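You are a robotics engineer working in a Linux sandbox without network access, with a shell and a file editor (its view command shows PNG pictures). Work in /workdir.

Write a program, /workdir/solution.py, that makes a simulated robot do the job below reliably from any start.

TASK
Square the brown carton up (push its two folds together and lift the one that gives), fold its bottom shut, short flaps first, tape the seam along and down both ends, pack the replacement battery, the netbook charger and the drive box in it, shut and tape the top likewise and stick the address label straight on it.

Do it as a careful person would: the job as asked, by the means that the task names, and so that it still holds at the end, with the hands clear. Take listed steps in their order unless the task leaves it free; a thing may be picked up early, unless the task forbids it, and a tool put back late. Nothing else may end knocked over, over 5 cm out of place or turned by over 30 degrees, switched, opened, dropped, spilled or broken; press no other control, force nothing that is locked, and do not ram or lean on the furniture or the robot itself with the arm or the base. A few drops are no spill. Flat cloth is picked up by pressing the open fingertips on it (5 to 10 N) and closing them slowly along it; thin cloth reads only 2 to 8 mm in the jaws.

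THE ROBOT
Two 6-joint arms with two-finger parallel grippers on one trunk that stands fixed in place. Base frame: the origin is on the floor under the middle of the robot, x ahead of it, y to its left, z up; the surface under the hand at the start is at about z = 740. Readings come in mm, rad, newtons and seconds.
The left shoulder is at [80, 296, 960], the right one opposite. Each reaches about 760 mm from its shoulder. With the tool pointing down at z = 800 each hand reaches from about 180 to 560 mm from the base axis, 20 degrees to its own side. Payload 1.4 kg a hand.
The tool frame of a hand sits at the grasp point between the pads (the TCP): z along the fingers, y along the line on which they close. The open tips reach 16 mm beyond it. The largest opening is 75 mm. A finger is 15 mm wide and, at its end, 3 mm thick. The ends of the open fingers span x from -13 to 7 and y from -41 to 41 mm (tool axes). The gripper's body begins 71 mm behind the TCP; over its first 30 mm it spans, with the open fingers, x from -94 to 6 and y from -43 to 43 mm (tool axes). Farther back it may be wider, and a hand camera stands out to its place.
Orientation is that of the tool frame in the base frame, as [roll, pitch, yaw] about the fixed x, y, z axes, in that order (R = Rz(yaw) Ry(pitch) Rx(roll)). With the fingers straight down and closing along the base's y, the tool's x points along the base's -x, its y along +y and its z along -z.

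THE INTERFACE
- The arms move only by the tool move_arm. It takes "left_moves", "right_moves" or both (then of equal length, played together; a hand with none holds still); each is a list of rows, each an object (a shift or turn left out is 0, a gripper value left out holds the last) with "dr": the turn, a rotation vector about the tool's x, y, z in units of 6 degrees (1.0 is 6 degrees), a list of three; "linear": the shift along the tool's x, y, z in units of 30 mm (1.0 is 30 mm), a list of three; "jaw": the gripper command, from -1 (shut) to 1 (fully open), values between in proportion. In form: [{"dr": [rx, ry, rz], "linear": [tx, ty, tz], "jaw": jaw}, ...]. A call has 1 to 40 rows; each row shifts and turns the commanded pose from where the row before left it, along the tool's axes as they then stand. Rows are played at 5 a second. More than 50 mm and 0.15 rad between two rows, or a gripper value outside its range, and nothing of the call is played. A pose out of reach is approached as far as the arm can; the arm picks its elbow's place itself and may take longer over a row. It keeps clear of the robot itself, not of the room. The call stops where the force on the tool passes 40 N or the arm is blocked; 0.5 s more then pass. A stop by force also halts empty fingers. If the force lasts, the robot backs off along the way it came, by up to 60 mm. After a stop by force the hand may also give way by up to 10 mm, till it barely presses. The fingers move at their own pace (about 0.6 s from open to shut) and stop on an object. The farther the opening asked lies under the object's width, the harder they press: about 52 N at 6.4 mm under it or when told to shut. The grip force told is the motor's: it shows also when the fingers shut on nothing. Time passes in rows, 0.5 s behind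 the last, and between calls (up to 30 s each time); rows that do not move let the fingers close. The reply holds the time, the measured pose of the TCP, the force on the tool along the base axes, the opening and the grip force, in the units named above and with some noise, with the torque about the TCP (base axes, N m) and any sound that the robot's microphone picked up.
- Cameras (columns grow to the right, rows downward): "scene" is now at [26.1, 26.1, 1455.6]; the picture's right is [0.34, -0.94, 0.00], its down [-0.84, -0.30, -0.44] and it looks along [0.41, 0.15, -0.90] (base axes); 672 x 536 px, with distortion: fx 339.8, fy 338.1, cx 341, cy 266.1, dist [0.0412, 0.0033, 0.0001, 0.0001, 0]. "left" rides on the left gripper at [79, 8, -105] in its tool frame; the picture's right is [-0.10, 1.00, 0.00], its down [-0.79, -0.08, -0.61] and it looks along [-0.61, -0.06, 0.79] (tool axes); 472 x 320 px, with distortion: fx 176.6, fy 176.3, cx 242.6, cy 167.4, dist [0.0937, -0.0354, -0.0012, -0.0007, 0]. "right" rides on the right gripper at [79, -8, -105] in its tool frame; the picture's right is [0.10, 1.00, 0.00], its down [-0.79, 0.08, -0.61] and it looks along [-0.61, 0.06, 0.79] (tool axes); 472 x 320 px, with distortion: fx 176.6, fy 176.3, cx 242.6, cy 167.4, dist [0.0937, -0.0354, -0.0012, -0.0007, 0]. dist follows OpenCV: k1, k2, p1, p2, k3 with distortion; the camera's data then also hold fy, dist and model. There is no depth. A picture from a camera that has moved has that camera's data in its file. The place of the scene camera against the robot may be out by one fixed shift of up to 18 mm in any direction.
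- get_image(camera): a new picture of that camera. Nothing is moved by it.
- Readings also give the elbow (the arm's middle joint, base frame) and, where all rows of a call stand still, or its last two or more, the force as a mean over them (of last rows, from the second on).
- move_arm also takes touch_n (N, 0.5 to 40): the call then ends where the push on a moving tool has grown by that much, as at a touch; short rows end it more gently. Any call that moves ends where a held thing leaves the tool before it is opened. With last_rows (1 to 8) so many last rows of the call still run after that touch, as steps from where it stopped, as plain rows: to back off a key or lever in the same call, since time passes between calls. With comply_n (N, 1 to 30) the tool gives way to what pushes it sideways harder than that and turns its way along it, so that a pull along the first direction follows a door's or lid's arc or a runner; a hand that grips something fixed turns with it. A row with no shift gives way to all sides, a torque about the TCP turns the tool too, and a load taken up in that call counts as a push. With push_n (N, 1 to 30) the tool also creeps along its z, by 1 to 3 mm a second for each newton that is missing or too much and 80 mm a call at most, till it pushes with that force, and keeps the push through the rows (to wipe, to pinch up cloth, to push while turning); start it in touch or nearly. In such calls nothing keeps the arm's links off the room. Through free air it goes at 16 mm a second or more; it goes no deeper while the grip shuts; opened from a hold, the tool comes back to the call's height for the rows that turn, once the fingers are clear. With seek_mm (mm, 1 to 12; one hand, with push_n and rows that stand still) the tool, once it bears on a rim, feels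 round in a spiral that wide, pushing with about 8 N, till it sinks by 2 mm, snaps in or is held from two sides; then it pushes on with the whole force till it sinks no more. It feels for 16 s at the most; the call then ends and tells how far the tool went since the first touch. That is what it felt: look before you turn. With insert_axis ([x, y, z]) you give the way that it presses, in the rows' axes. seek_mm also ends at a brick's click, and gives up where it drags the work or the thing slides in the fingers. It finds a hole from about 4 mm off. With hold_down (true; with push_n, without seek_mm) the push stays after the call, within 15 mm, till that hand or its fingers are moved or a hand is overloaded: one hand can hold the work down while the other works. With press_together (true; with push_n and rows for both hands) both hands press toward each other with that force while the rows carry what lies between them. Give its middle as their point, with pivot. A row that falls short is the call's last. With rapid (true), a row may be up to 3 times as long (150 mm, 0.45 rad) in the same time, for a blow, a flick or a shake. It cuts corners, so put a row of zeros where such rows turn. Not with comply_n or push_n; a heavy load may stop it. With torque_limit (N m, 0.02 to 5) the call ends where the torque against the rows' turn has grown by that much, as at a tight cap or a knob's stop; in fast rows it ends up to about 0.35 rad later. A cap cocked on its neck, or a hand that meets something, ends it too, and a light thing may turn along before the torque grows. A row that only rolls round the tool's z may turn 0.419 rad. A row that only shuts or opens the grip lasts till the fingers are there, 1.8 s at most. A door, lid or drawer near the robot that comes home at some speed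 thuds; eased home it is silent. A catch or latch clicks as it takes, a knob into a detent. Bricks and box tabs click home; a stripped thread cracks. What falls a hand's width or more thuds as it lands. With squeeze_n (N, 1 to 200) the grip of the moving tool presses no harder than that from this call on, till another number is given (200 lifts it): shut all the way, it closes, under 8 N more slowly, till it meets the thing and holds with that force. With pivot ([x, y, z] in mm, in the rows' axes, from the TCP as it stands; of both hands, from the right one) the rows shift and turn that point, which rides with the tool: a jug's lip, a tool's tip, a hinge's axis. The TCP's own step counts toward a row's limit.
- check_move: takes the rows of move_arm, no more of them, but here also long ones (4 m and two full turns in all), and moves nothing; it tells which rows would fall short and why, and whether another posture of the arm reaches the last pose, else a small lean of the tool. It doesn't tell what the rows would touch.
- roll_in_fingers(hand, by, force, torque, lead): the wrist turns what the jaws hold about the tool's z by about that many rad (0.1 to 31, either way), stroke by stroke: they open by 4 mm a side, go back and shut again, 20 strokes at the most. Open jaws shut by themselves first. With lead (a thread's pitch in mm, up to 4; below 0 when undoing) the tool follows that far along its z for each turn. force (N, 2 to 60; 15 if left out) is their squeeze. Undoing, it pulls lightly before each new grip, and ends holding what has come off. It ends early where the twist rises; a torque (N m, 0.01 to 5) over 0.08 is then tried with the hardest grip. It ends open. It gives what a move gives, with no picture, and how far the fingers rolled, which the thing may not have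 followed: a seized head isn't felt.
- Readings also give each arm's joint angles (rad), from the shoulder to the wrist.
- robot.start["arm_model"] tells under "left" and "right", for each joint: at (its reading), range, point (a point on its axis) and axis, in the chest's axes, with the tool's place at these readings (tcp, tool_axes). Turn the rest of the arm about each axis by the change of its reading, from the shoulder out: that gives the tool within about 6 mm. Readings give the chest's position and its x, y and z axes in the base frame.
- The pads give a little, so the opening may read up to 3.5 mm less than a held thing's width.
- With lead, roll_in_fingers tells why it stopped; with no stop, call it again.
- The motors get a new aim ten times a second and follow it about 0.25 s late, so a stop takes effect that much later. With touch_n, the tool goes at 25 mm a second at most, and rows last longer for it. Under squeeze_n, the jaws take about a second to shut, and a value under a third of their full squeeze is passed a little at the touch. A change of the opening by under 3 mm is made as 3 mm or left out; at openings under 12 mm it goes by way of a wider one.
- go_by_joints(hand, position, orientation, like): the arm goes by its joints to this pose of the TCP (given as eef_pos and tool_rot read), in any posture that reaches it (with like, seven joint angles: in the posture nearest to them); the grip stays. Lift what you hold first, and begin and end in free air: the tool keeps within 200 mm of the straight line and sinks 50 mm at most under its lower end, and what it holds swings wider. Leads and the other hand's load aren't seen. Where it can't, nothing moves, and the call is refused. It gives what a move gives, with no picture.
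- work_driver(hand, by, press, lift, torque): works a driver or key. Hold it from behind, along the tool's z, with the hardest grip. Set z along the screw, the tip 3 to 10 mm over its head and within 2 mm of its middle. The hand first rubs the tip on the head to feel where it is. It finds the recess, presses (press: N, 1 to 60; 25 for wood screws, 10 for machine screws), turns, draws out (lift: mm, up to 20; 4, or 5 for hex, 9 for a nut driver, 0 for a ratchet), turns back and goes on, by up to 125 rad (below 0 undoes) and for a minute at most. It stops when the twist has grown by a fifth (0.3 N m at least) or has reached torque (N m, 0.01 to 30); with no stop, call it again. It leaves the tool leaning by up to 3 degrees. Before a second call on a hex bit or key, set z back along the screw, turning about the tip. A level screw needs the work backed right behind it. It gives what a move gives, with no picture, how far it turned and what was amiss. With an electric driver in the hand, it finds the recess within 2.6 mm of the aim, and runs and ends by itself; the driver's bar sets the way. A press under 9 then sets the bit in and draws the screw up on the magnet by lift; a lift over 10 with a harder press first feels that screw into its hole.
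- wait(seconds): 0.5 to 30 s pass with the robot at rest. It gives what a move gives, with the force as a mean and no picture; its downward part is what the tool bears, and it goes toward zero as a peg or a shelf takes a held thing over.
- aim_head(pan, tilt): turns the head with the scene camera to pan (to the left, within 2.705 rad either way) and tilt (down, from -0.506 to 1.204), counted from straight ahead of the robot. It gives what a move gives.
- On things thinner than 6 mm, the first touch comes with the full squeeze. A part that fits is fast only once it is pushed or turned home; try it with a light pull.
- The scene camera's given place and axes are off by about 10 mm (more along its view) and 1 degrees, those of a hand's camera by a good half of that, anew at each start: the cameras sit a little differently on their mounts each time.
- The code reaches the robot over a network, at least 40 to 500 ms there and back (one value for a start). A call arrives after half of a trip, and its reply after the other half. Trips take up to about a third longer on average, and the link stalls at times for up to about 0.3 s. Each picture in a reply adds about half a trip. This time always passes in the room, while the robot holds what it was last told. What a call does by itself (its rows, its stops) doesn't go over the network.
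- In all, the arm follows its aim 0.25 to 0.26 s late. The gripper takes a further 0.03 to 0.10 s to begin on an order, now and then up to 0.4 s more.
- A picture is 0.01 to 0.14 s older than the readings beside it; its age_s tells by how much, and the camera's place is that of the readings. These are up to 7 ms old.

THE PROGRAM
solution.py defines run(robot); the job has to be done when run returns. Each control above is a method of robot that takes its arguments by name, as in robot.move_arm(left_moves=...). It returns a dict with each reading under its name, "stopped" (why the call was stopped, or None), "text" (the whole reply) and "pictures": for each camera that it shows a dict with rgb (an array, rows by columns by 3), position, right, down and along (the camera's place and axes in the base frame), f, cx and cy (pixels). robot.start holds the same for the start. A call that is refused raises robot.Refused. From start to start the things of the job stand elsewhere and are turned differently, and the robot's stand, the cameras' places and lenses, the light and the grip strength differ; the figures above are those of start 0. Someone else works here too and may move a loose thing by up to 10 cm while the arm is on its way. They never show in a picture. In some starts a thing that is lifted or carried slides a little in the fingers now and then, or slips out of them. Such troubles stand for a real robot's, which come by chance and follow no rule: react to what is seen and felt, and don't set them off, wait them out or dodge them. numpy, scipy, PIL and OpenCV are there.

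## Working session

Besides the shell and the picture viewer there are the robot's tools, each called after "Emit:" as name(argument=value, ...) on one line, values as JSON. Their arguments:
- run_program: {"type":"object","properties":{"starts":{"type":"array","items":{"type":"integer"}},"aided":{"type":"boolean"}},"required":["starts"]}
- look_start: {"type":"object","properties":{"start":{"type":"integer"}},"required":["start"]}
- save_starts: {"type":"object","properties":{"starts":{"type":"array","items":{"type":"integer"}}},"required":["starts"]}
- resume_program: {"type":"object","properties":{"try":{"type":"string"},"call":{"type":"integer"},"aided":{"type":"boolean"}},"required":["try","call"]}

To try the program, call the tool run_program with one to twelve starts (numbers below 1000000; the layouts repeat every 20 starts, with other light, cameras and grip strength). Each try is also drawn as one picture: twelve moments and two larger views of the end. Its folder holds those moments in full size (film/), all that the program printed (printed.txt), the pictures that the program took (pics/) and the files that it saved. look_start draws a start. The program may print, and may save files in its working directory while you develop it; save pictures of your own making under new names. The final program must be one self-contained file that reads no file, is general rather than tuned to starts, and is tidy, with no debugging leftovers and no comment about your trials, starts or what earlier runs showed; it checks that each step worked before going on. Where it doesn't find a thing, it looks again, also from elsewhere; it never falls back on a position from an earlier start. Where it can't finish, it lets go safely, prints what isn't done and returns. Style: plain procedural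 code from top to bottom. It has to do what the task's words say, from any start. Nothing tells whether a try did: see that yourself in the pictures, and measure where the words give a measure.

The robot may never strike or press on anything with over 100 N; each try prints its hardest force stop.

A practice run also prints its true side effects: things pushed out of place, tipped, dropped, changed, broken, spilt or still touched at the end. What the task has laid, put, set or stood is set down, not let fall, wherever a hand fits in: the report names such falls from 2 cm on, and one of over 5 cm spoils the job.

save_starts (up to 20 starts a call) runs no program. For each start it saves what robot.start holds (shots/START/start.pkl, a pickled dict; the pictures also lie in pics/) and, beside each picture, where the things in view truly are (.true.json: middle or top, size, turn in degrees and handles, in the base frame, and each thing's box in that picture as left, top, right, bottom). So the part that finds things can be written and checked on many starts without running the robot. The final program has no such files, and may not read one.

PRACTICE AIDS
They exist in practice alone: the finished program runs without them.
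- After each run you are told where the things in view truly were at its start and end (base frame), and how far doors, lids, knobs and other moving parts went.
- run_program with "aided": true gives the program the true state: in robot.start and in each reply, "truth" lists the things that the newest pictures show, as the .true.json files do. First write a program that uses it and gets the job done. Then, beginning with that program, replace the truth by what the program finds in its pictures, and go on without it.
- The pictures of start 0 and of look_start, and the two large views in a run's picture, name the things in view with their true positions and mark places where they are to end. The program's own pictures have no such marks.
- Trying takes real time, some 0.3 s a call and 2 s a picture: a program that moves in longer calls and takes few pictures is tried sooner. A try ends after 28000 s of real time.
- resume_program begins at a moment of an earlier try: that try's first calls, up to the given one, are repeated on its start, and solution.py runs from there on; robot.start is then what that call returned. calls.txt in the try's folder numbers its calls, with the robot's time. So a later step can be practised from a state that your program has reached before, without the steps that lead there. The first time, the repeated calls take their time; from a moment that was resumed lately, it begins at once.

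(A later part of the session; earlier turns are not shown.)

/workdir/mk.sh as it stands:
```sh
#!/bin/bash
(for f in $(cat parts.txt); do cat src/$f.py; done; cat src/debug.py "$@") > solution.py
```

```bash
cd /workdir && wc -l src/*.py && ls
```

```text
    10 src/cam0.py
    93 src/debug.py
    89 src/edge0.py
   288 src/fold.py
   393 src/handle.py
   119 src/kin.py
   171 src/label.py
   114 src/main.py
   273 src/motion.py
    81 src/motion0.py
   148 src/pack.py
   180 src/room.py
   336 src/square.py
   145 src/survey.py
   215 src/tape.py
   110 src/things.py
    99 src/tip.py
   223 src/vision.py
  3087 total
alldry.sh
biases.py
cal0.py
cal1.py
cal2.py
dev.py
dry.py
ed.py
exp
jumps.py
last.sh
lay.py
layouts.py
leads.txt
log.txt
mk.sh
montage.py
off.py
parts.txt
pics
rect.py
runs
scan1.py
scan10.py
scan11.py
scan2.py
scan3.py
scan4.py
scan5.py
scan6.py
scan7.py
scan8.py
scan9.py
shots
show.sh
solution.py
src
src_old
src_old2
src_old3
start0
t1.py
t10.py
t11.py
t12.py
t13.py
t14.py
t15.py
t16.py
t17.py
t18.py
t19.py
t2.py
t20.py
t21.py
t22.py
t23.py
t24.py
t25.py
t26.py
t27.py
t28.py
t29.py
t3.py
t4.py
t40.py
t41.py
t42.py
t43.py
t44.py
t45.py
t46.py
t47.py
t5.py
t50.py
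t51.py
t52.py
t53.py
t6.py
t60.py
t61.py
t62.py
t7.py
t70.py
t71.py
t72.py
t73.py
t74.py
t75.py
t76.py
t77.py
t78.py
t79.py
t8.py
t80.py
t81.py
t82.py
t83.py
t9.py
tmp
tr.py
vo.py
```

```bash
cd /workdir && cat src/main.py && cat src/debug.py && cat exp/k4.py exp/k2.py exp/whole.py
```

```text
# ---------------------------------------------------------------- the job

def plan_places():
    """Choose the places for the work as if the items were not there; they are moved out of the way."""
    real = dict(things)
    for name in ITEMS:
        del things[name]
    bot.work, bot.grip = work_place()
    squaring, gun = squaring_place(), new_thing("gun", *ready_place())
    tipping, bot.packing = tipping_place(bot.work), packing_place()
    bot.packing_grips = packing_grips(bot.packing)
    upturned, upright = landing(squaring, 161, bot.work)[3], landing(on_its_side(tipping), 94, bot.packing)[3]
    bot.needed = [placed_balls(squaring, squaring_space()), placed_balls(tipping, tipping_space()), balls_of(parts_of(gun))]
    bot.needed += [swept(a, facing(a, b), (122, 85, 30)) for a, b in (
        (upturned, bot.work), (bot.work, tipping), (upright, bot.packing), (bot.packing, bot.work))]
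    things.update(real)


def make_room():
    """Move the items that lie where the carton will be needed, while all are still easy to get at."""
    for name in ITEMS:
        if min(item_gap(name, things[name].state[None], zone)[0] for zone in bot.needed) < 10:
            move_item(name, bot.needed[0], None, items_after(name))


def square_up():
    for force in (21, 25, 28, 28):
        carton = things["carton"]
        if carton.model is lying:
            clear(placed_balls(carton.state, squaring_space()))
        else:
            make_ready_to_square()
        if open_carton(force):
            return
    raise Trouble("the carton does not open")


def stand_on_end():
    carton = things["carton"]
    if carton.model is lying and not stand_up(bot.work if carton.state[3] > 120 else packing_place()):
        raise Trouble("the jaws missed or lost the carton's flap")


def shut_short_flaps():
    if not fold_short_flaps():
        raise Trouble("a short flap did not go down")


def shut_long_flaps():
    if not fold_long_flaps():
        raise Trouble("a long flap did not go down")


def ready_the_gun():
    turn_gun(ready_place())


def put_the_gun_back():
    turn_gun(bot.home)


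STEPS = (("plan the work", plan_places), ("make room", make_room), ("square the carton up", square_up), ("stand it bottom up", stand_on_end),
         ("fold the bottom's short flaps", shut_short_flaps), ("fold the bottom's long flaps", shut_long_flaps),
         ("lay the tape gun ready", ready_the_gun), ("tape the bottom", tape), ("tip the carton over", tip_over),
         ("stand it upright", stand_on_end), ("pack it", pack), ("fold the top's short flaps", shut_short_flaps),
         ("fold the top's long flaps", shut_long_flaps), ("tape the top", tape), ("put the tape gun back", put_the_gun_back),
         ("stick the label on", label))


def let_go():
    """Bring both hands clear, after putting what they hold back where it came from."""
    for arm in bot.arms.values():
        arm.point = TIP
        if not arm.held and arm.jaw < 5 and 0.5 < arm.width < 9:
            set_jaw(arm, 20)
        here = pose_of(arm)
        if gaps(body(arm, arm.q)).min() < 20:
            let_off(arm, Z * 35 - here[1][:, 2] * 25)
    for arm in sorted(bot.arms.values(), key=lambda arm: bool(arm.held)):
        if arm.held:
            put_down(arm, arm.held.state)
        park(arm)


def attempt(step):
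    """Do a step, from a fresh look at the table, and try it again if it goes wrong. Tells whether it is done."""
    for _ in range(3):
        try:
            look_round()
            step()
            return True
        except (Trouble, bot.robot.Refused) as trouble:
            print("Trouble:", trouble)
        with suppress(Trouble, bot.robot.Refused):
            let_go()
    return False


def run(robot):
    connect(robot)
    try:
        survey()
    except (Trouble, robot.Refused) as trouble:
        print("Nothing is done:", trouble)
        return
    for k, (_, step) in enumerate(STEPS):
        if not attempt(step):
            if step is label and any(len(arm.holds) for arm in bot.arms.values()):
                with suppress(Trouble, robot.Refused):
                    return_label()
            print("Not done:", "; ".join(name for name, _ in STEPS[k:]))
            return
    print("The carton is packed, taped and labelled.")

import pickle,os,copy,time
np.set_printoptions(precision=1,suppress=True,linewidth=170)
DBG=SimpleNamespace(T={},n=0,aid=False)
NAMES={'battery':'replacement battery','charger':'netbook charger','drive box':'drive box','feeder':'label feeder','gun':'red tape gun','leaflet':'carton leaflet','carton':'brown carton'}
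_call=call
_print=print
LOG=open('log.txt','a',buffering=1)
def print(*a):
    _print(*a,file=LOG)
    if str(a[0]).startswith(('Trouble','Not','The carton')) or getattr(DBG,'loud',0): _print(DBG.n,*a)
def steps_from(k,last=99):
    for i,(name,step) in list(enumerate(STEPS))[k:last+1]:
        print('=====',i,name,'t',bot.reply.get('clock'))
        if not attempt(step): return print('Not done',i,name)
        cshow('done',DBG.aid); checkpoint(str(i+1))
    print('The carton is done')
def whole(robot):
    connect(robot); DBG.aid='truth' in robot.start
    for t in robot.start.get('truth') or []: DBG.T[t['name']]=t
    survey(); errs(); print(bot.table,{n:t.state.round() for n,t in things.items()}); checkpoint('survey'); steps_from(0)
def call(name,**args):
    r=_call(name,**args); DBG.n+=1
    for t in r.get('truth') or []: DBG.T[t['name']]=t
    for k in r:
        if k not in bot.robot.start and 'allow a turn' not in k and 'mean' not in k and 'hardest' not in k and k not in('taken','stops so far') and 'stopped in' not in k: print(f'  [{DBG.n}] {k}: {str(r[k])[:160]}')
    if r.get('stopped'): print(f'  [{DBG.n}] STOP',r['stopped'][:200])
    return r
def world(): return dict(arms={h:dict(vars(a)) for h,a in bot.arms.items()},T=DBG.T,n=DBG.n,bot={k:v for k,v in vars(bot).items() if k not in('robot','reply','arms','labelling')},
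    things={n:{**vars(t),'model':t.model.__name__ if callable(t.model) else None if t.model is MODELS.get(n) else t.model} for n,t in things.items()})
def set_world(d):
    for h,a in bot.arms.items(): vars(a).update(d['arms'][h])
    vars(bot).update(d['bot']); DBG.T=d['T']; DBG.n=d['n']; things.clear()
    for n,t in d['things'].items(): things[n]=SimpleNamespace(**{'mirage':np.zeros(3),**t,'model':globals()[t['model']] if isinstance(t['model'],str) else t['model'] or MODELS.get(n)})
def keep(r,cam,tag):
    p=r['pictures'][cam]; cv2.imwrite(tag+'.png',p['rgb'][:,:,::-1]); pickle.dump(dict(p=p,truth=r.get('truth'),**world()),open(tag+'.pkl','wb'))
def snap(cam,tag): keep(call('get_image',camera=cam),cam,tag)
_view_from=view_from
def view_from(reply,camera):
    if bot.robot and 'stopped' in reply: keep(reply,camera,'v%03d_%s'%(DBG.n,camera))
    return _view_from(reply,camera)
def checkpoint(name,**extra):
    pickle.dump(dict(extra=extra,**world()),open(f'ck_{name}.pkl','wb')); print(f'== checkpoint {name} call {DBG.n}')
def restore(robot,path):
    L,R=connect(robot); d=pickle.load(open('/workdir/runs/'+path+'.pkl','rb')); set_world(d); take_readings(robot.start)
    return L,R,d.get('extra')
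def angles(): return ' '.join('%s:%d'%(''.join(w[0] for w in n.split()[2:]),t['now']) for n,t in sorted(DBG.T.items()) if 'now' in t and abs(t['now'])>2.5 and not n.endswith(('back wall','right wall')) and not ('bottom' in n and t['now']>88))
def cpose():
    T=DBG.T; f=np.array(T['brown carton']['centre']); b=T['brown carton back wall']; n=-unit(b['axis']); v=f-np.array(b['centre']); v=unit(v-n*(v@n))
    return (f+np.array(b['centre']))/2, np.column_stack([np.cross(v,n),v,n])
def cshow(tag='',fresh=False):
    if fresh: call('get_image',camera='scene')
    if 'brown carton' not in DBG.T: return print(f'#{DBG.n} {tag}')
    c,C=cpose(); t=DBG.T['brown carton']; print(f'#{DBG.n} {tag} c',c.round(),t['yaw'],'n',(C[:,2]*100).round().astype(int),angles())
def tshow(name,tag=''):
    t=DBG.T.get(NAMES[name],{}); print(f'#{DBG.n} {tag} {name} true',t.get('centre'),t.get('yaw'),t.get('tilt'),'mine',things[name].state if name in things else None)
def brief(arm,tag=''):
    p,R=pose_of(arm)
    print(f'   {tag} {arm.side[0]} p',p,'err',p-arm.goal[0],np.degrees(rotvec(R@arm.goal[1].T)),'felt',felt(arm),'F',arm.force.round(),'w',arm.width)
def errs():
    print('  ',*['%s%s'%(n[:3],vec(*(t.state[:2]-DBG.T[NAMES[n]]['centre'][:2]),(t.state[2]-DBG.T[NAMES[n]]['yaw']+90)%180-90).round()) for n,t in things.items() if NAMES.get(n) in DBG.T])
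def flapshow(arm):
    call('get_image',camera=arm.side); p,R=pose_of(arm); T=DBG.T
    k='brown carton back bottom flap' if things['carton'].state[3]>120 else min(('brown carton back top flap','brown carton front top flap'),key=lambda n:size(T[n]['centre']-p))
    print('   jaw',arm.jaw,arm.width,'flap in tool',((T[k]['centre']-p)@R).round(),'err',(p-arm.goal[0]).round(),angles())
def heldshow():
    if not DBG.aid: return
    m=DBG.held.model(DBG.held.state[3:]); A=m[0][1]; o=m[0][0]+Z*TABLE-A@vec(35.4,9,29.4); t=DBG.T.get('red tape gun',{}); print('      centre',o+A@vec(0,0,29),'true',t.get('centre'),'z',A[:,2]*100,'roller',o+A@ROLLER,{k:v for k,v in t.items() if k not in('name','box','centre','size')})
def nearest(arm,name='carton'):
    b=body(arm,arm.q,arm.width,()); g=np.array([box_gap(b,p) for p in parts_of(things[name])]); print('     near',*['b%d/p%d:%d'%(k%g.shape[1],k//g.shape[1],g.flat[k]) for k in np.argsort(g,None)[:4]])
def lshow():
    if 'address label' in DBG.T: print('     label',{k:v for k,v in DBG.T['address label'].items() if k not in('name','box')})
def watch(arm,target,tag,far=230,way=None):
    R=tools((0,20,40,60,75),30,30); mp,ma=MOUNT[arm.side]; ray=R@(ma@unit(vec(0,-.3,1))); p=target-ray*far-R@mp
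    e=np.minimum(ease_of(arm,(p,R)),25)+(0 if way is None else 20*ray@unit(way)); k=e.argmax(); travel(arm,(p[k],R[k])); call('wait',seconds=.5); snap(arm.side,tag)
def laidshow(arm,name):
    snap(arm.side,'laid_'+name[:3])
    if DBG.aid: cshow('out'); t=DBG.T[NAMES[name]]; o,F=frame_of(things['carton'].state); print('   true in carton',(t['centre']-o)@F,t['yaw']-things['carton'].state[2],t.get('tilt'))
LEADS=open('leads.txt','a',buffering=1)
def leadlog(arms,reply):
    for arm in arms:
        aim=arm.aim
        p,R=forward(arm.side,arm.q)[:2]; dr=np.degrees(size(rotvec(R.T@aim[1]))); dp=aim[0]-p
        if size(dp)>60 or reply['stopped']: _print(DBG.n,arm.side[0],'dr %.1f dp %.0f'%(dr,size(dp)),dp.round(),np.degrees(inverse(arm.side,*aim)[0]-arm.q),'F',arm.force.round(),'STOP' if reply['stopped'] else '',file=LEADS)
def auto(robot,count=99,aid=True):
    import glob
    connect(robot); q=np.r_[bot.arms['left'].q,bot.arms['right'].q]; best=(9,None)
    for f in sorted(glob.glob('/workdir/runs/*/ck_*.pkl')):
        if f.split('/')[3]<'081': continue
        d=pickle.load(open(f,'rb')); e=np.abs(np.r_[d['arms']['left']['q'],d['arms']['right']['q']]-q).max()
        if e<=best[0]: best=e,f
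    path=best[1][14:-4]; print('resuming',path,best[0]); restore(robot,path); DBG.aid='truth' in robot.start
    k=path.split('ck_')[1]; k=0 if k=='survey' else int(k); steps_from(k,k+count-1)
def run(robot): auto(robot,1)
def run(robot): auto(robot,2)
def run(robot): whole(robot)
```

```bash
cd /workdir && for s in 91 85 87 81 90 80; do echo $s $(grep -h "== checkpoint" runs/099_start$s/log.txt | awk '{printf "%s:%s ", $3,$5}'); done; ./mk.sh exp/k4.py; cat src/tape.py
```

```text
91 survey:62 1:65 2:141 3:216 4:248 5:320 6:406 7:433
85 survey:67 1:70 2:94 3:147 4:179 5:244 6:332 7:360
87 survey:63 1:66 2:138 3:189 4:221 5:294 6:391 7:418
81 survey:65 1:68 2:113 3:190 4:223 5:293 6:383 7:414
90 survey:63 1:66 2:122
80 survey:65 1:68 2:113 3:182 4:216 5:285 6:375 7:399

# ---------------------------------------------------------------- taping
# The tape is laid along +x of the standing carton's frame: up the first end wall, over the top and down the last.

ROLLER = vec(141, -50.3, 29)        # its middle, in the gun's frame
UP_THE_FIRST_END = [(-140, -36, 78, 0, 0), (-134, -36, 78, 0, 0), (-126, -36, 78, 1, 0), (-125, -36, 78, 6, 0), (-125, -26, 76, 6, 1),
                    (-125, -13, 74, 5, 1), (-126, -11, 73, 0, 1), (-126, 18, 72, 0, 0), (-102, 19, 70, 0, 0), (-97, 13, 70, 0, -1),
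                    (-95, 12, 69, 1, -6), (-85, 12, 68, 1, -11)]
ALONG_THE_TOP = [(-55, 12, 65, 1, -11), (-20, 12, 60, 1, -11), (15, 12, 55, 1, -11), (55, 12, 49, 1, -11)]
DOWN_THE_LAST_END = [(85, 12, 45, 1, -10), (98, 12, 44, 1, -6),
                     (100, 13, 43, 0, -1), (112, 17, 42, 0, 0), (130, 12, 42, 0, 0), (129, -14, 42, 0, 0), (125, -17, 42, -1, 0),
                     (125, -19, 42, -6, 0), (125, -32, 43, -6, -1), (125, -44, 44, -6, -1), (126, -42, 46, -1, 0), (127, -40, 58, -1, 0),
                     (135, -40, 72, 0, 0), (160, -35, 72, 0, 0)]


def gun_grip(lean, camera_side, x):
    """A hand's pose on the gun's handle, in the gun's frame."""
    return vec(x, -18, 29), tool_axes(turn(-Y, lean) @ -Z, X * camera_side)


TURNING_GRIPS = [gun_grip(lean, -1, x) for lean, x in ((15, -52), (25, -52), (5, -57), (-5, -63))]
ASTRIDE = np.array([turn(Y, lean) @ tool_axes(-Z, X * side) for lean in range(-45, 46, 15) for side in (1, -1)])     # a finger on each long flap


def rolling(grip, roller, elevation):
    """The hand that holds the gun with its roller at a place and its handle raised by an angle."""
    axes = turn(-Y, elevation) @ axes_of(-X, Z, Y)
    return roller + axes @ (grip[0] - ROLLER), axes @ grip[1]


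def tape_poses(grip, top):
    """The hand at the turning points of a run of tape."""
    return [rolling(grip, vec(x, 0, top + z), elevation) for x, z, elevation in (
        (-138, -40, 78), (-125, -40, 78), (-125, 12, 72), (-85, 12, 68), (-20, 12, 60), (55, 12, 49), (100, 12, 44), (125, 12, 43), (125, -48, 44), (135, -48, 72))]


def with_gun(grip):
    return imagined(bot.arms["right"], holds=held_balls(MODELS["gun"], grip, 40), jaw=22)


def holding_push(state, top, first):
    """The holding hand pushes against the roller, lest the carton tip. It needs more to hold the flaps down too, and on the empty carton."""
    return frame_of(state)[1] @ vec(-1.5 if first else 4, 0, -9 - 4 * first - 3 * (top > 120))


def holder(state, top, grip, first):
    """The ease and the pose of the left hand that holds the carton down for the first or the second half of the run.

    It stays near the seam, or the roller's push would turn the carton about it."""
    if first:
        tilt, camera_side, along = grid_of(range(15, 61, 5), (1, -1), range(0, 81, 10)).T
        poses = tip_pose(np.c_[along, 0 * along, top + 0 * along], turn(Y, tilt) @ tool_axes(-Z, X * camera_side[:, None]))
    else:
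        R = tools((20, 35, 50, 62), 30, 45)
        poses = on_spots([vec(x, y, top - 3) for x, y in ((-90, 0), (-60, 0), (-75, -20), (-75, -45))], R)
    arm, stages = with_gun(grip), tape_poses(grip, top)
    partner = body(arm, joints_for(arm, *placed(state, stacked(stages[:4] if first else stages[5:])))[0]).reshape(-1, 4)
    ease = np.minimum(*[ease_of(bot.arms["left"], placed(state, raised(poses, z)), (), partner, 40 * first, ITEMS + ("carton", "gun")) for z in (0, 50)])
    ease = np.min([ease, box_gap(balls_at(poses, HAND), part(Z * top / 2, (113, 73, top / 2), CARD)).min(1) + 5,
                   pressing_ease(bot.arms["left"], placed(state, poses), holding_push(state, top, first))], axis=0)
    k = np.argmax(np.minimum(ease, 15) - tilt_of(poses[1]) / 10 - np.abs(poses[0] + poses[1] @ TIP)[:, 1] / 5)
    return ease[k], (poses[0][k], poses[1][k])


def work_place():
    """Where the long flaps are best folded and taped, and the grip on the gun for it."""
    states = grid_of(range(380, 501, 15), range(-200, 141, 20), range(140, 181, 5))
    clear, in_way = room_for(states, balls_of([part(Z * 40, (113, 73, 40), CARD)]))
    grips = [gun_grip(lean, 1, -38) for lean in (0, 10, 20)]
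    ease = np.array([least_ease(with_gun(grip), states, tape_poses(grip, 164) + tape_poses(grip, 97), 22, (), ("gun",)) for grip in grips])
    score = np.minimum(np.minimum(ease.max(0), clear - 5), 20) - in_way / 2 - np.abs(states[:, 2] - 150 - states[:, 1].clip(0) / 6) / 12
    score -= (states[:, 1] + 350 - bot.table[1]).clip(0) / 30
    options, flat = [], things["carton"]
    for _ in range(40):
        k = score.argmax()
        grip = grips[ease[:, k].argmax()]
        new_thing("carton", *states[k], model=taped(94))
        rest = min([label_plan()[0] + 5] + [holder(states[k], top, grip, first)[0] for first in (True, False) for top in (164, 97)])
        options.append((min(ease[:, k].max(), clear[k], rest, 14) - len(options) / 20, states[k], grip,ease[:,k],clear[k],rest))
        score = score - (14 - min(rest, 14)) * np.exp(-apart(states, states[k]) / 25) / 2 - 99 * (apart(states, states[k]) == 0)
        if options[-1][0] > 12:
            break
    things["carton"] = flat
    print('work',len(options),*[max(options, key=lambda option: option[0])[i] for i in (1,3,4,5)])
    return max(options, key=lambda option: option[0])[1:3]


def lifting_ease(states, grip):
    poses = placed(states, grip)
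    return np.minimum(*[ease_of(bot.arms["right"], pose, ("table",), NOBODY, 50, ITEMS + ("gun", "carton")) for pose in (poses, backed(poses, 55))])


def turning_ease(states):
    """For each of the turning grips, how well it takes the gun to each of some states."""
    return np.array([np.minimum(lifting_ease(states, grip), lifting_ease(things["gun"].state[None], grip)) for grip in TURNING_GRIPS])


def ready_place():
    """Where the gun is laid, turned to the left, so that the hand can take it the way it needs for taping."""
    home = things["gun"].state if bot.home is None else bot.home
    states = home + grid_of(range(-120, 61, 15), range(-60, 61, 15), range(20, 111, 10))
    balls = placed_balls(states, balls_of(MODELS["gun"], 40))
    work = part(vec(*bot.work[:2], TABLE), (150, 120, 99), CARD, 1, turn(Z, bot.work[2]))
    ease = np.min([lifting_ease(states, bot.grip), turning_ease(states).max(0), box_gap(balls, work).min(1),
                   gaps(balls, skip=ITEMS + ("gun", "carton", "table")).min(1), on_table(balls).min(1) + 40,
                   balls[..., 1].min(1) - home[1] + 195], axis=0)
    k=np.argmax(np.minimum(ease, 20) - apart(states, home) / 30); print('ready',home,states[k],ease[k],turning_ease(states[k][None])[:,0])
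    return states[np.argmax(np.minimum(ease, 20) - apart(states, home) / 30)]


def take_gun(grip):
    left, right = bot.arms.values()
    park(left)
    if not any(take(right, "gun", grip, 50, vec(21.5), 200, (4.5, vec(20, 0, 29))) for _ in range(4)):
        raise Trouble("the tape gun could not be gripped")
    if bot.home is None:
        bot.home = right.held.state
    go(right, *raised(right.goal, 40), step=8)


def turn_gun(goal):
    """Lay the gun down in another state."""
    clear(placed_balls(goal, balls_of(MODELS["gun"])))
    take_gun(TURNING_GRIPS[np.minimum(turning_ease(goal[None]), 25).argmax()])
    put_down(bot.arms["right"], goal)


def roll(state, top, grip, stops, off, rips):
    """Take the roller through stops: its place along the seam and over the top, the handle's rise, and its push along and up.

    off is by how much the roller has been found to run beside its command; it is kept up to date, and so is the carton's place.
    The tape is heard to rip off its roll while it is being laid; rips counts this for the first end, the top and the last end."""
    right = bot.arms["right"]
    for last, stop in zip(stops, stops[1:]):
        (origin, axes), push = frame_of(state), vec(stop[3], 0, stop[4])
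        steps = np.linspace(last[:3], stop[:3], int(size((vec(*stop) - last)[:3] * vec(1, 1, 2)) / 5) + 3)[1:]
        path = [placed(state, rolling(grip, vec(x, 0, top + z) - off, elevation)) for x, z, elevation in steps]
        bot.heard = ""
        stopped = follow((right, path, axes @ push), learn=False, rest=2)
        rips[1 + (stop[0] > 120) - (stop[0] < -120)] += bot.heard.count("rip")
        rips[1] *= "snap" not in bot.heard or stop[0] > 120
        p, R = pose_of(right)
        error = (p + R @ right.point - origin) @ axes - vec(stop[0], 0, top + stop[1])
        print('  ',stop[:2],error.round(),(felt(right)@axes).round())
        if stopped or size(error) > 22:
            raise Trouble("the tape gun ran off its way")
        off += 0.5 * error * (np.abs(push) < 3)
        state[:2] += axes[:2, 0] * error[0] * 0.5 * (abs(push[0]) >= 3)


def can_be_taped(state, top):
    return apart(state, bot.work) < 14 or 2 < min(least_ease(with_gun(bot.grip), state[None, :3], tape_poses(bot.grip, top), 22, (), ("gun",))[0],
                                                  *[holder(state[:3], top, bot.grip, first)[0] for first in (True, False)])


def tape():
    """Hold the long flaps shut and run a strip of tape along their seam and down both ends."""
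    left, right = bot.arms.values()
    carton = things["carton"]
    if carton.model is not standing:
        return
    carton.state[2] = facing(bot.work, carton.state)[2]
    top, grip = carton.state[3] + 3, bot.grip
    if not can_be_taped(carton.state, top):
        clear(swept(carton.state, bot.work, (113, 73, 30)))
        slide("carton", bot.work, [Z * (top + 12)], 60, 4, ASTRIDE)
    if lifting_ease(things["gun"].state[None], grip)[0] < 0:
        turn_gun(ready_place())
    take_gun(grip)
    for _ in range(3):
        state = carton.state[:3].copy()
        if not can_be_taped(state, top):
            raise Trouble("the carton is out of the tape gun's reach")
        first, second = (placed(state, holder(state, top, grip, first)[1]) for first in (True, False))
        travel(right, placed(state, rolling(grip, vec(-150, 0, top + 25), 75)))
        left.jaw = 50
        reach(left, raised(first, 58))
        if still_there("carton"):
            break
    else:
        raise Trouble("the carton does not stay in its place")
    go(left, *raised(first, 36), step=8)
    left.jaw = 30
    stopped = follow((left, line(left.goal, first, 5), -Z * 7), ramp=50, learn=False) or press(left, [first] * 5, holding_push(state, top, True), slack=True); brief(left); print(tilt_of(first[1]),(first[0]-frame_of(state)[0])@frame_of(state)[1]); cshow('held',DBG.aid)
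    if stopped or lag(left) > 24 or abs(pose_of(left)[0][2] - first[0][2]) > 12:
        raise Trouble("the long flaps could not be held shut")
    carton.state[6:8] = 90
    settle(right)
    grip = grip_seen(right, "gun", grip, ("right", "left", "scene")); heldshow()
    right.point = (ROLLER - grip[0]) @ grip[1]
    for x, z in ((-150, -56), (-140, -36)):
        go(right, *placed(state, rolling(grip, vec(x, 0, top + z), 78)), step=7)
    brief(right); settle(right, within=3); brief(right)
    off, rips = np.zeros((2, 3))
    roll(state, top, grip, UP_THE_FIRST_END, off, rips)
    snap('left','t1')
    let_off(left, Z * 45)
    left.jaw = 0
    park(left)
    roll(state, top, grip, UP_THE_FIRST_END[-1:] + ALONG_THE_TOP, off, rips)
    reach(left, raised(second, 30))
    go(left, *second, step=6, learn=False)
    press(left, [second] * 5, holding_push(state, top, False), slack=True); brief(left); print(tilt_of(second[1]),(second[0]-frame_of(state)[0])@frame_of(state)[1])
    roll(state, top, grip, ALONG_THE_TOP[-1:] + DOWN_THE_LAST_END, off, rips)
    right.point = TIP
    let_off(left, Z * 50)
    park(left)
    carton.state[:3], right.held.grip = state, grip
    bot.rips = np.maximum(bot.rips, rips); print('rips',rips)
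    if (bot.rips < (1, 5, 2)).any():
        raise Trouble("the tape did not stick all the way")
    bot.rips = np.zeros(3)
    new_thing("carton", *state, model=taped(top - 3))
    put_down(right, right.held.state)
    locate("carton")
```

Emit:
resume_program(try="099_start91", call=433, aided=true)

```text
start 91: the program ran to its end; ended at 1057 s after 91 calls; force stops 0; side effects: none; picture: runs/101_start91/film.png
truly, at the start (base frame, mm): brown carton middle [479.0, -156.0, 742.0], turned -94.0 degrees; replacement battery middle [404.0, 262.0, 749.0], turned -84.0 degrees; brown carton inside top [440.0, -153.0, 813.0], turned -94.0 degrees; netbook charger middle [456.0, 55.0, 754.0], turned -30.0 degrees; drive box middle [546.0, 187.0, 751.0], turned 164.0 degrees; address label middle [663.0, -297.0, 815.0], turned -96.0 degrees; brown carton front bottom flap middle [398.0, -150.0, 742.0], turned to 0.0 degrees (shut 90.0, open 0.0); brown carton left bottom flap middle [404.0, -111.0, 748.0], turned to 0.0 degrees (shut 90.0, open 0.0); brown carton back bottom flap middle [389.0, -290.0, 751.0], turned to 0.0 degrees (shut 90.0, open 0.0); brown carton left wall middle [482.0, -116.0, 748.0], turned to 2.0 degrees (shut 90.0, open 0.0); brown carton back wall middle [470.0, -295.0, 751.0], turned to 178.0 degrees (shut 90.0, open 0.0); brown carton left top flap middle [559.0, -120.0, 748.0], turned to 0.0 degrees (shut 90.0, open 0.0); brown carton front top flap middle [560.0, -161.0, 742.0], turned to 0.0 degrees (shut 90.0, open 0.0); brown carton back top flap middle [551.0, -300.0, 751.0], turned to 0.0 degrees (shut 90.0, open 0.0)
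truly, at the end (base frame, mm): brown carton middle [405.0, 2.0, 856.0], turned -15.0 degrees; replacement battery middle [601.0, 185.0, 749.0], turned -84.0 degrees; brown carton inside top [424.0, 71.0, 896.0], turned -15.0 degrees; netbook charger middle [298.0, -222.0, 754.0], turned -91.0 degrees; drive box middle [499.0, 208.0, 751.0], turned 89.0 degrees; address label middle [663.0, -297.0, 815.0], turned -96.0 degrees
truly, parts that move: brown carton front bottom flap turns from 90 (shut) to 0 (open) degrees: 0 at the start, -0.9 to 90.4 on the way, 90.3 at the end; brown carton left bottom flap turns from 90 (shut) to 0 (open) degrees: 0 at the start, 0 to 150.2 on the way, 90 at the end; brown carton back bottom flap turns from 90 (shut) to 0 (open) degrees: 0 at the start, -8.2 to 90.3 on the way, 90.3 at the end; brown carton left wall turns from 90 (shut) to 0 (open) degrees: 2 at the start, 2 to 135 on the way, 87.3 at the end; brown carton back wall turns from 90 (shut) to 0 (open) degrees: 178 at the start, 45 to 178 on the way, 92.7 at the end; brown carton left top flap turns from 90 (shut) to 0 (open) degrees: 0 at the start, 0 to 3 on the way, 1.2 at the end; brown carton front top flap turns from 90 (shut) to 0 (open) degrees: 0 at the start, -0.9 to 2.6 on the way, 0.7 at the end; brown carton back top flap turns from 90 (shut) to 0 (open) degrees: 0 at the start, 0 to 2.2 on the way, 0.8 at the end
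524 The carton is done
```

Emit:
resume_program(try="099_start85", call=360, aided=true)

```text
start 85: the program ran to its end; ended at 996 s after 93 calls; force stops 0; side effects: none; picture: runs/102_start85/film.png
truly, at the start (base frame, mm): replacement battery middle [387.0, 358.0, 749.0], turned 150.0 degrees; brown carton inside top [351.0, 4.0, 813.0], turned -105.0 degrees; netbook charger middle [255.0, 175.0, 754.0], turned 107.0 degrees; drive box middle [561.0, 193.0, 751.0], turned 71.0 degrees; address label middle [544.0, -154.0, 815.0], turned -105.0 degrees; brown carton back bottom flap middle [274.0, -120.0, 751.0], turned to 0.0 degrees (shut 90.0, open 0.0); brown carton back wall middle [353.0, -141.0, 751.0], turned to 178.0 degrees (shut 90.0, open 0.0); brown carton front bottom flap middle [311.0, 15.0, 742.0], turned to 0.0 degrees (shut 90.0, open 0.0); brown carton left bottom flap middle [325.0, 53.0, 748.0], turned to 0.0 degrees (shut 90.0, open 0.0); brown carton back top flap middle [431.0, -163.0, 751.0], turned to 0.0 degrees (shut 90.0, open 0.0); brown carton left wall middle [400.0, 32.0, 748.0], turned to 2.0 degrees (shut 90.0, open 0.0); brown carton front top flap middle [468.0, -28.0, 742.0], turned to 0.0 degrees (shut 90.0, open 0.0); brown carton left top flap middle [475.0, 12.0, 748.0], turned to 0.0 degrees (shut 90.0, open 0.0); label feeder middle [569.0, -160.0, 777.0], turned -105.0 degrees
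truly, at the end (base frame, mm): brown carton middle [413.0, -30.0, 856.0], turned -16.0 degrees; replacement battery middle [387.0, 358.0, 749.0], turned 150.0 degrees; brown carton inside top [433.0, 39.0, 896.0], turned -16.0 degrees; netbook charger middle [582.0, 327.0, 754.0], turned 78.0 degrees; drive box middle [561.0, 193.0, 751.0], turned 71.0 degrees; address label middle [544.0, -154.0, 815.0], turned -105.0 degrees; folded blue t-shirt middle [363.0, -730.0, 771.0], turned -89.0 degrees; folded grey t-shirt middle [355.0, -738.0, 750.0], turned -91.0 degrees
truly, parts that move: brown carton back bottom flap turns from 90 (shut) to 0 (open) degrees: 0 at the start, -11.4 to 90.3 on the way, 90.3 at the end; brown carton back wall turns from 90 (shut) to 0 (open) degrees: 178 at the start, 45 to 178 on the way, 92.7 at the end; brown carton front bottom flap turns from 90 (shut) to 0 (open) degrees: 0 at the start, -4.2 to 90.3 on the way, 90.3 at the end; brown carton left bottom flap turns from 90 (shut) to 0 (open) degrees: 0 at the start, -1.5 to 149.3 on the way, 90.1 at the end; brown carton back top flap turns from 90 (shut) to 0 (open) degrees: 0 at the start, 0 to 2.8 on the way, 0.9 at the end; brown carton left wall turns from 90 (shut) to 0 (open) degrees: 2 at the start, 2 to 135 on the way, 87.3 at the end; brown carton front top flap turns from 90 (shut) to 0 (open) degrees: 0 at the start, -1.4 to 3 on the way, 1.1 at the end; brown carton left top flap turns from 90 (shut) to 0 (open) degrees: 0 at the start, 0 to 1.7 on the way, 1.2 at the end
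453 The carton is done
```

```bash
cd /workdir; ls -t runs | head -3; cat t80.py; python t80.py $(ls -td runs/* | head -2)
```

```text
102_start85
101_start91
100_start91
import sys,re
for d in sys.argv[1:]:
    L=open(d+'/log.txt').read().split('\n'); out=[]; heard=''; on=False; holder=''
    for i,l in enumerate(L):
        if 'heard' in l: heard+=''.join(w.strip()[0] for w in l.split('heard:')[1].split(','))
        m=re.match(r'\s+\((-?\d+), (-?\d+)\) \[(.*?)\] \[(.*?)\]',l)
        if m:
            x,z=int(m[1]),int(m[2]); e=[int(float(v)) for v in m[3].split()]; f=[int(float(v)) for v in m[4].split()]
            if x==60: holder=' '.join(L[j].strip() for j in range(i-4,i) if re.match(r'[\d.]+ \[',L[j])); holder=re.sub(r'\.\d+','',holder)
            if x>=125 and z<-15: out.append('%d,%d,%d/%d%s'%(e[0],e[1],e[2],f[0],heard))
            heard=''
        if l.startswith('rips'): print(d[5:].replace('start',''),l[5:].replace('.','').replace(' ',',').replace(',,',','),holder.replace('  ',' '),'|',' '.join(out[:6])); out=[]
102_85 [,2,10,3]  | 1,0,1/-3 1,-4,4/-8r 1,0,-3/-7r 0,1,-1/-7r -2,5,-6/-1 2,6,-8/-1
101_91 [,2,12,3]  | 2,-1,0/-1 2,-2,1/-7r 1,0,-1/-6r 1,0,-2/-6r -2,6,-5/-1 2,4,-5/-1
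```

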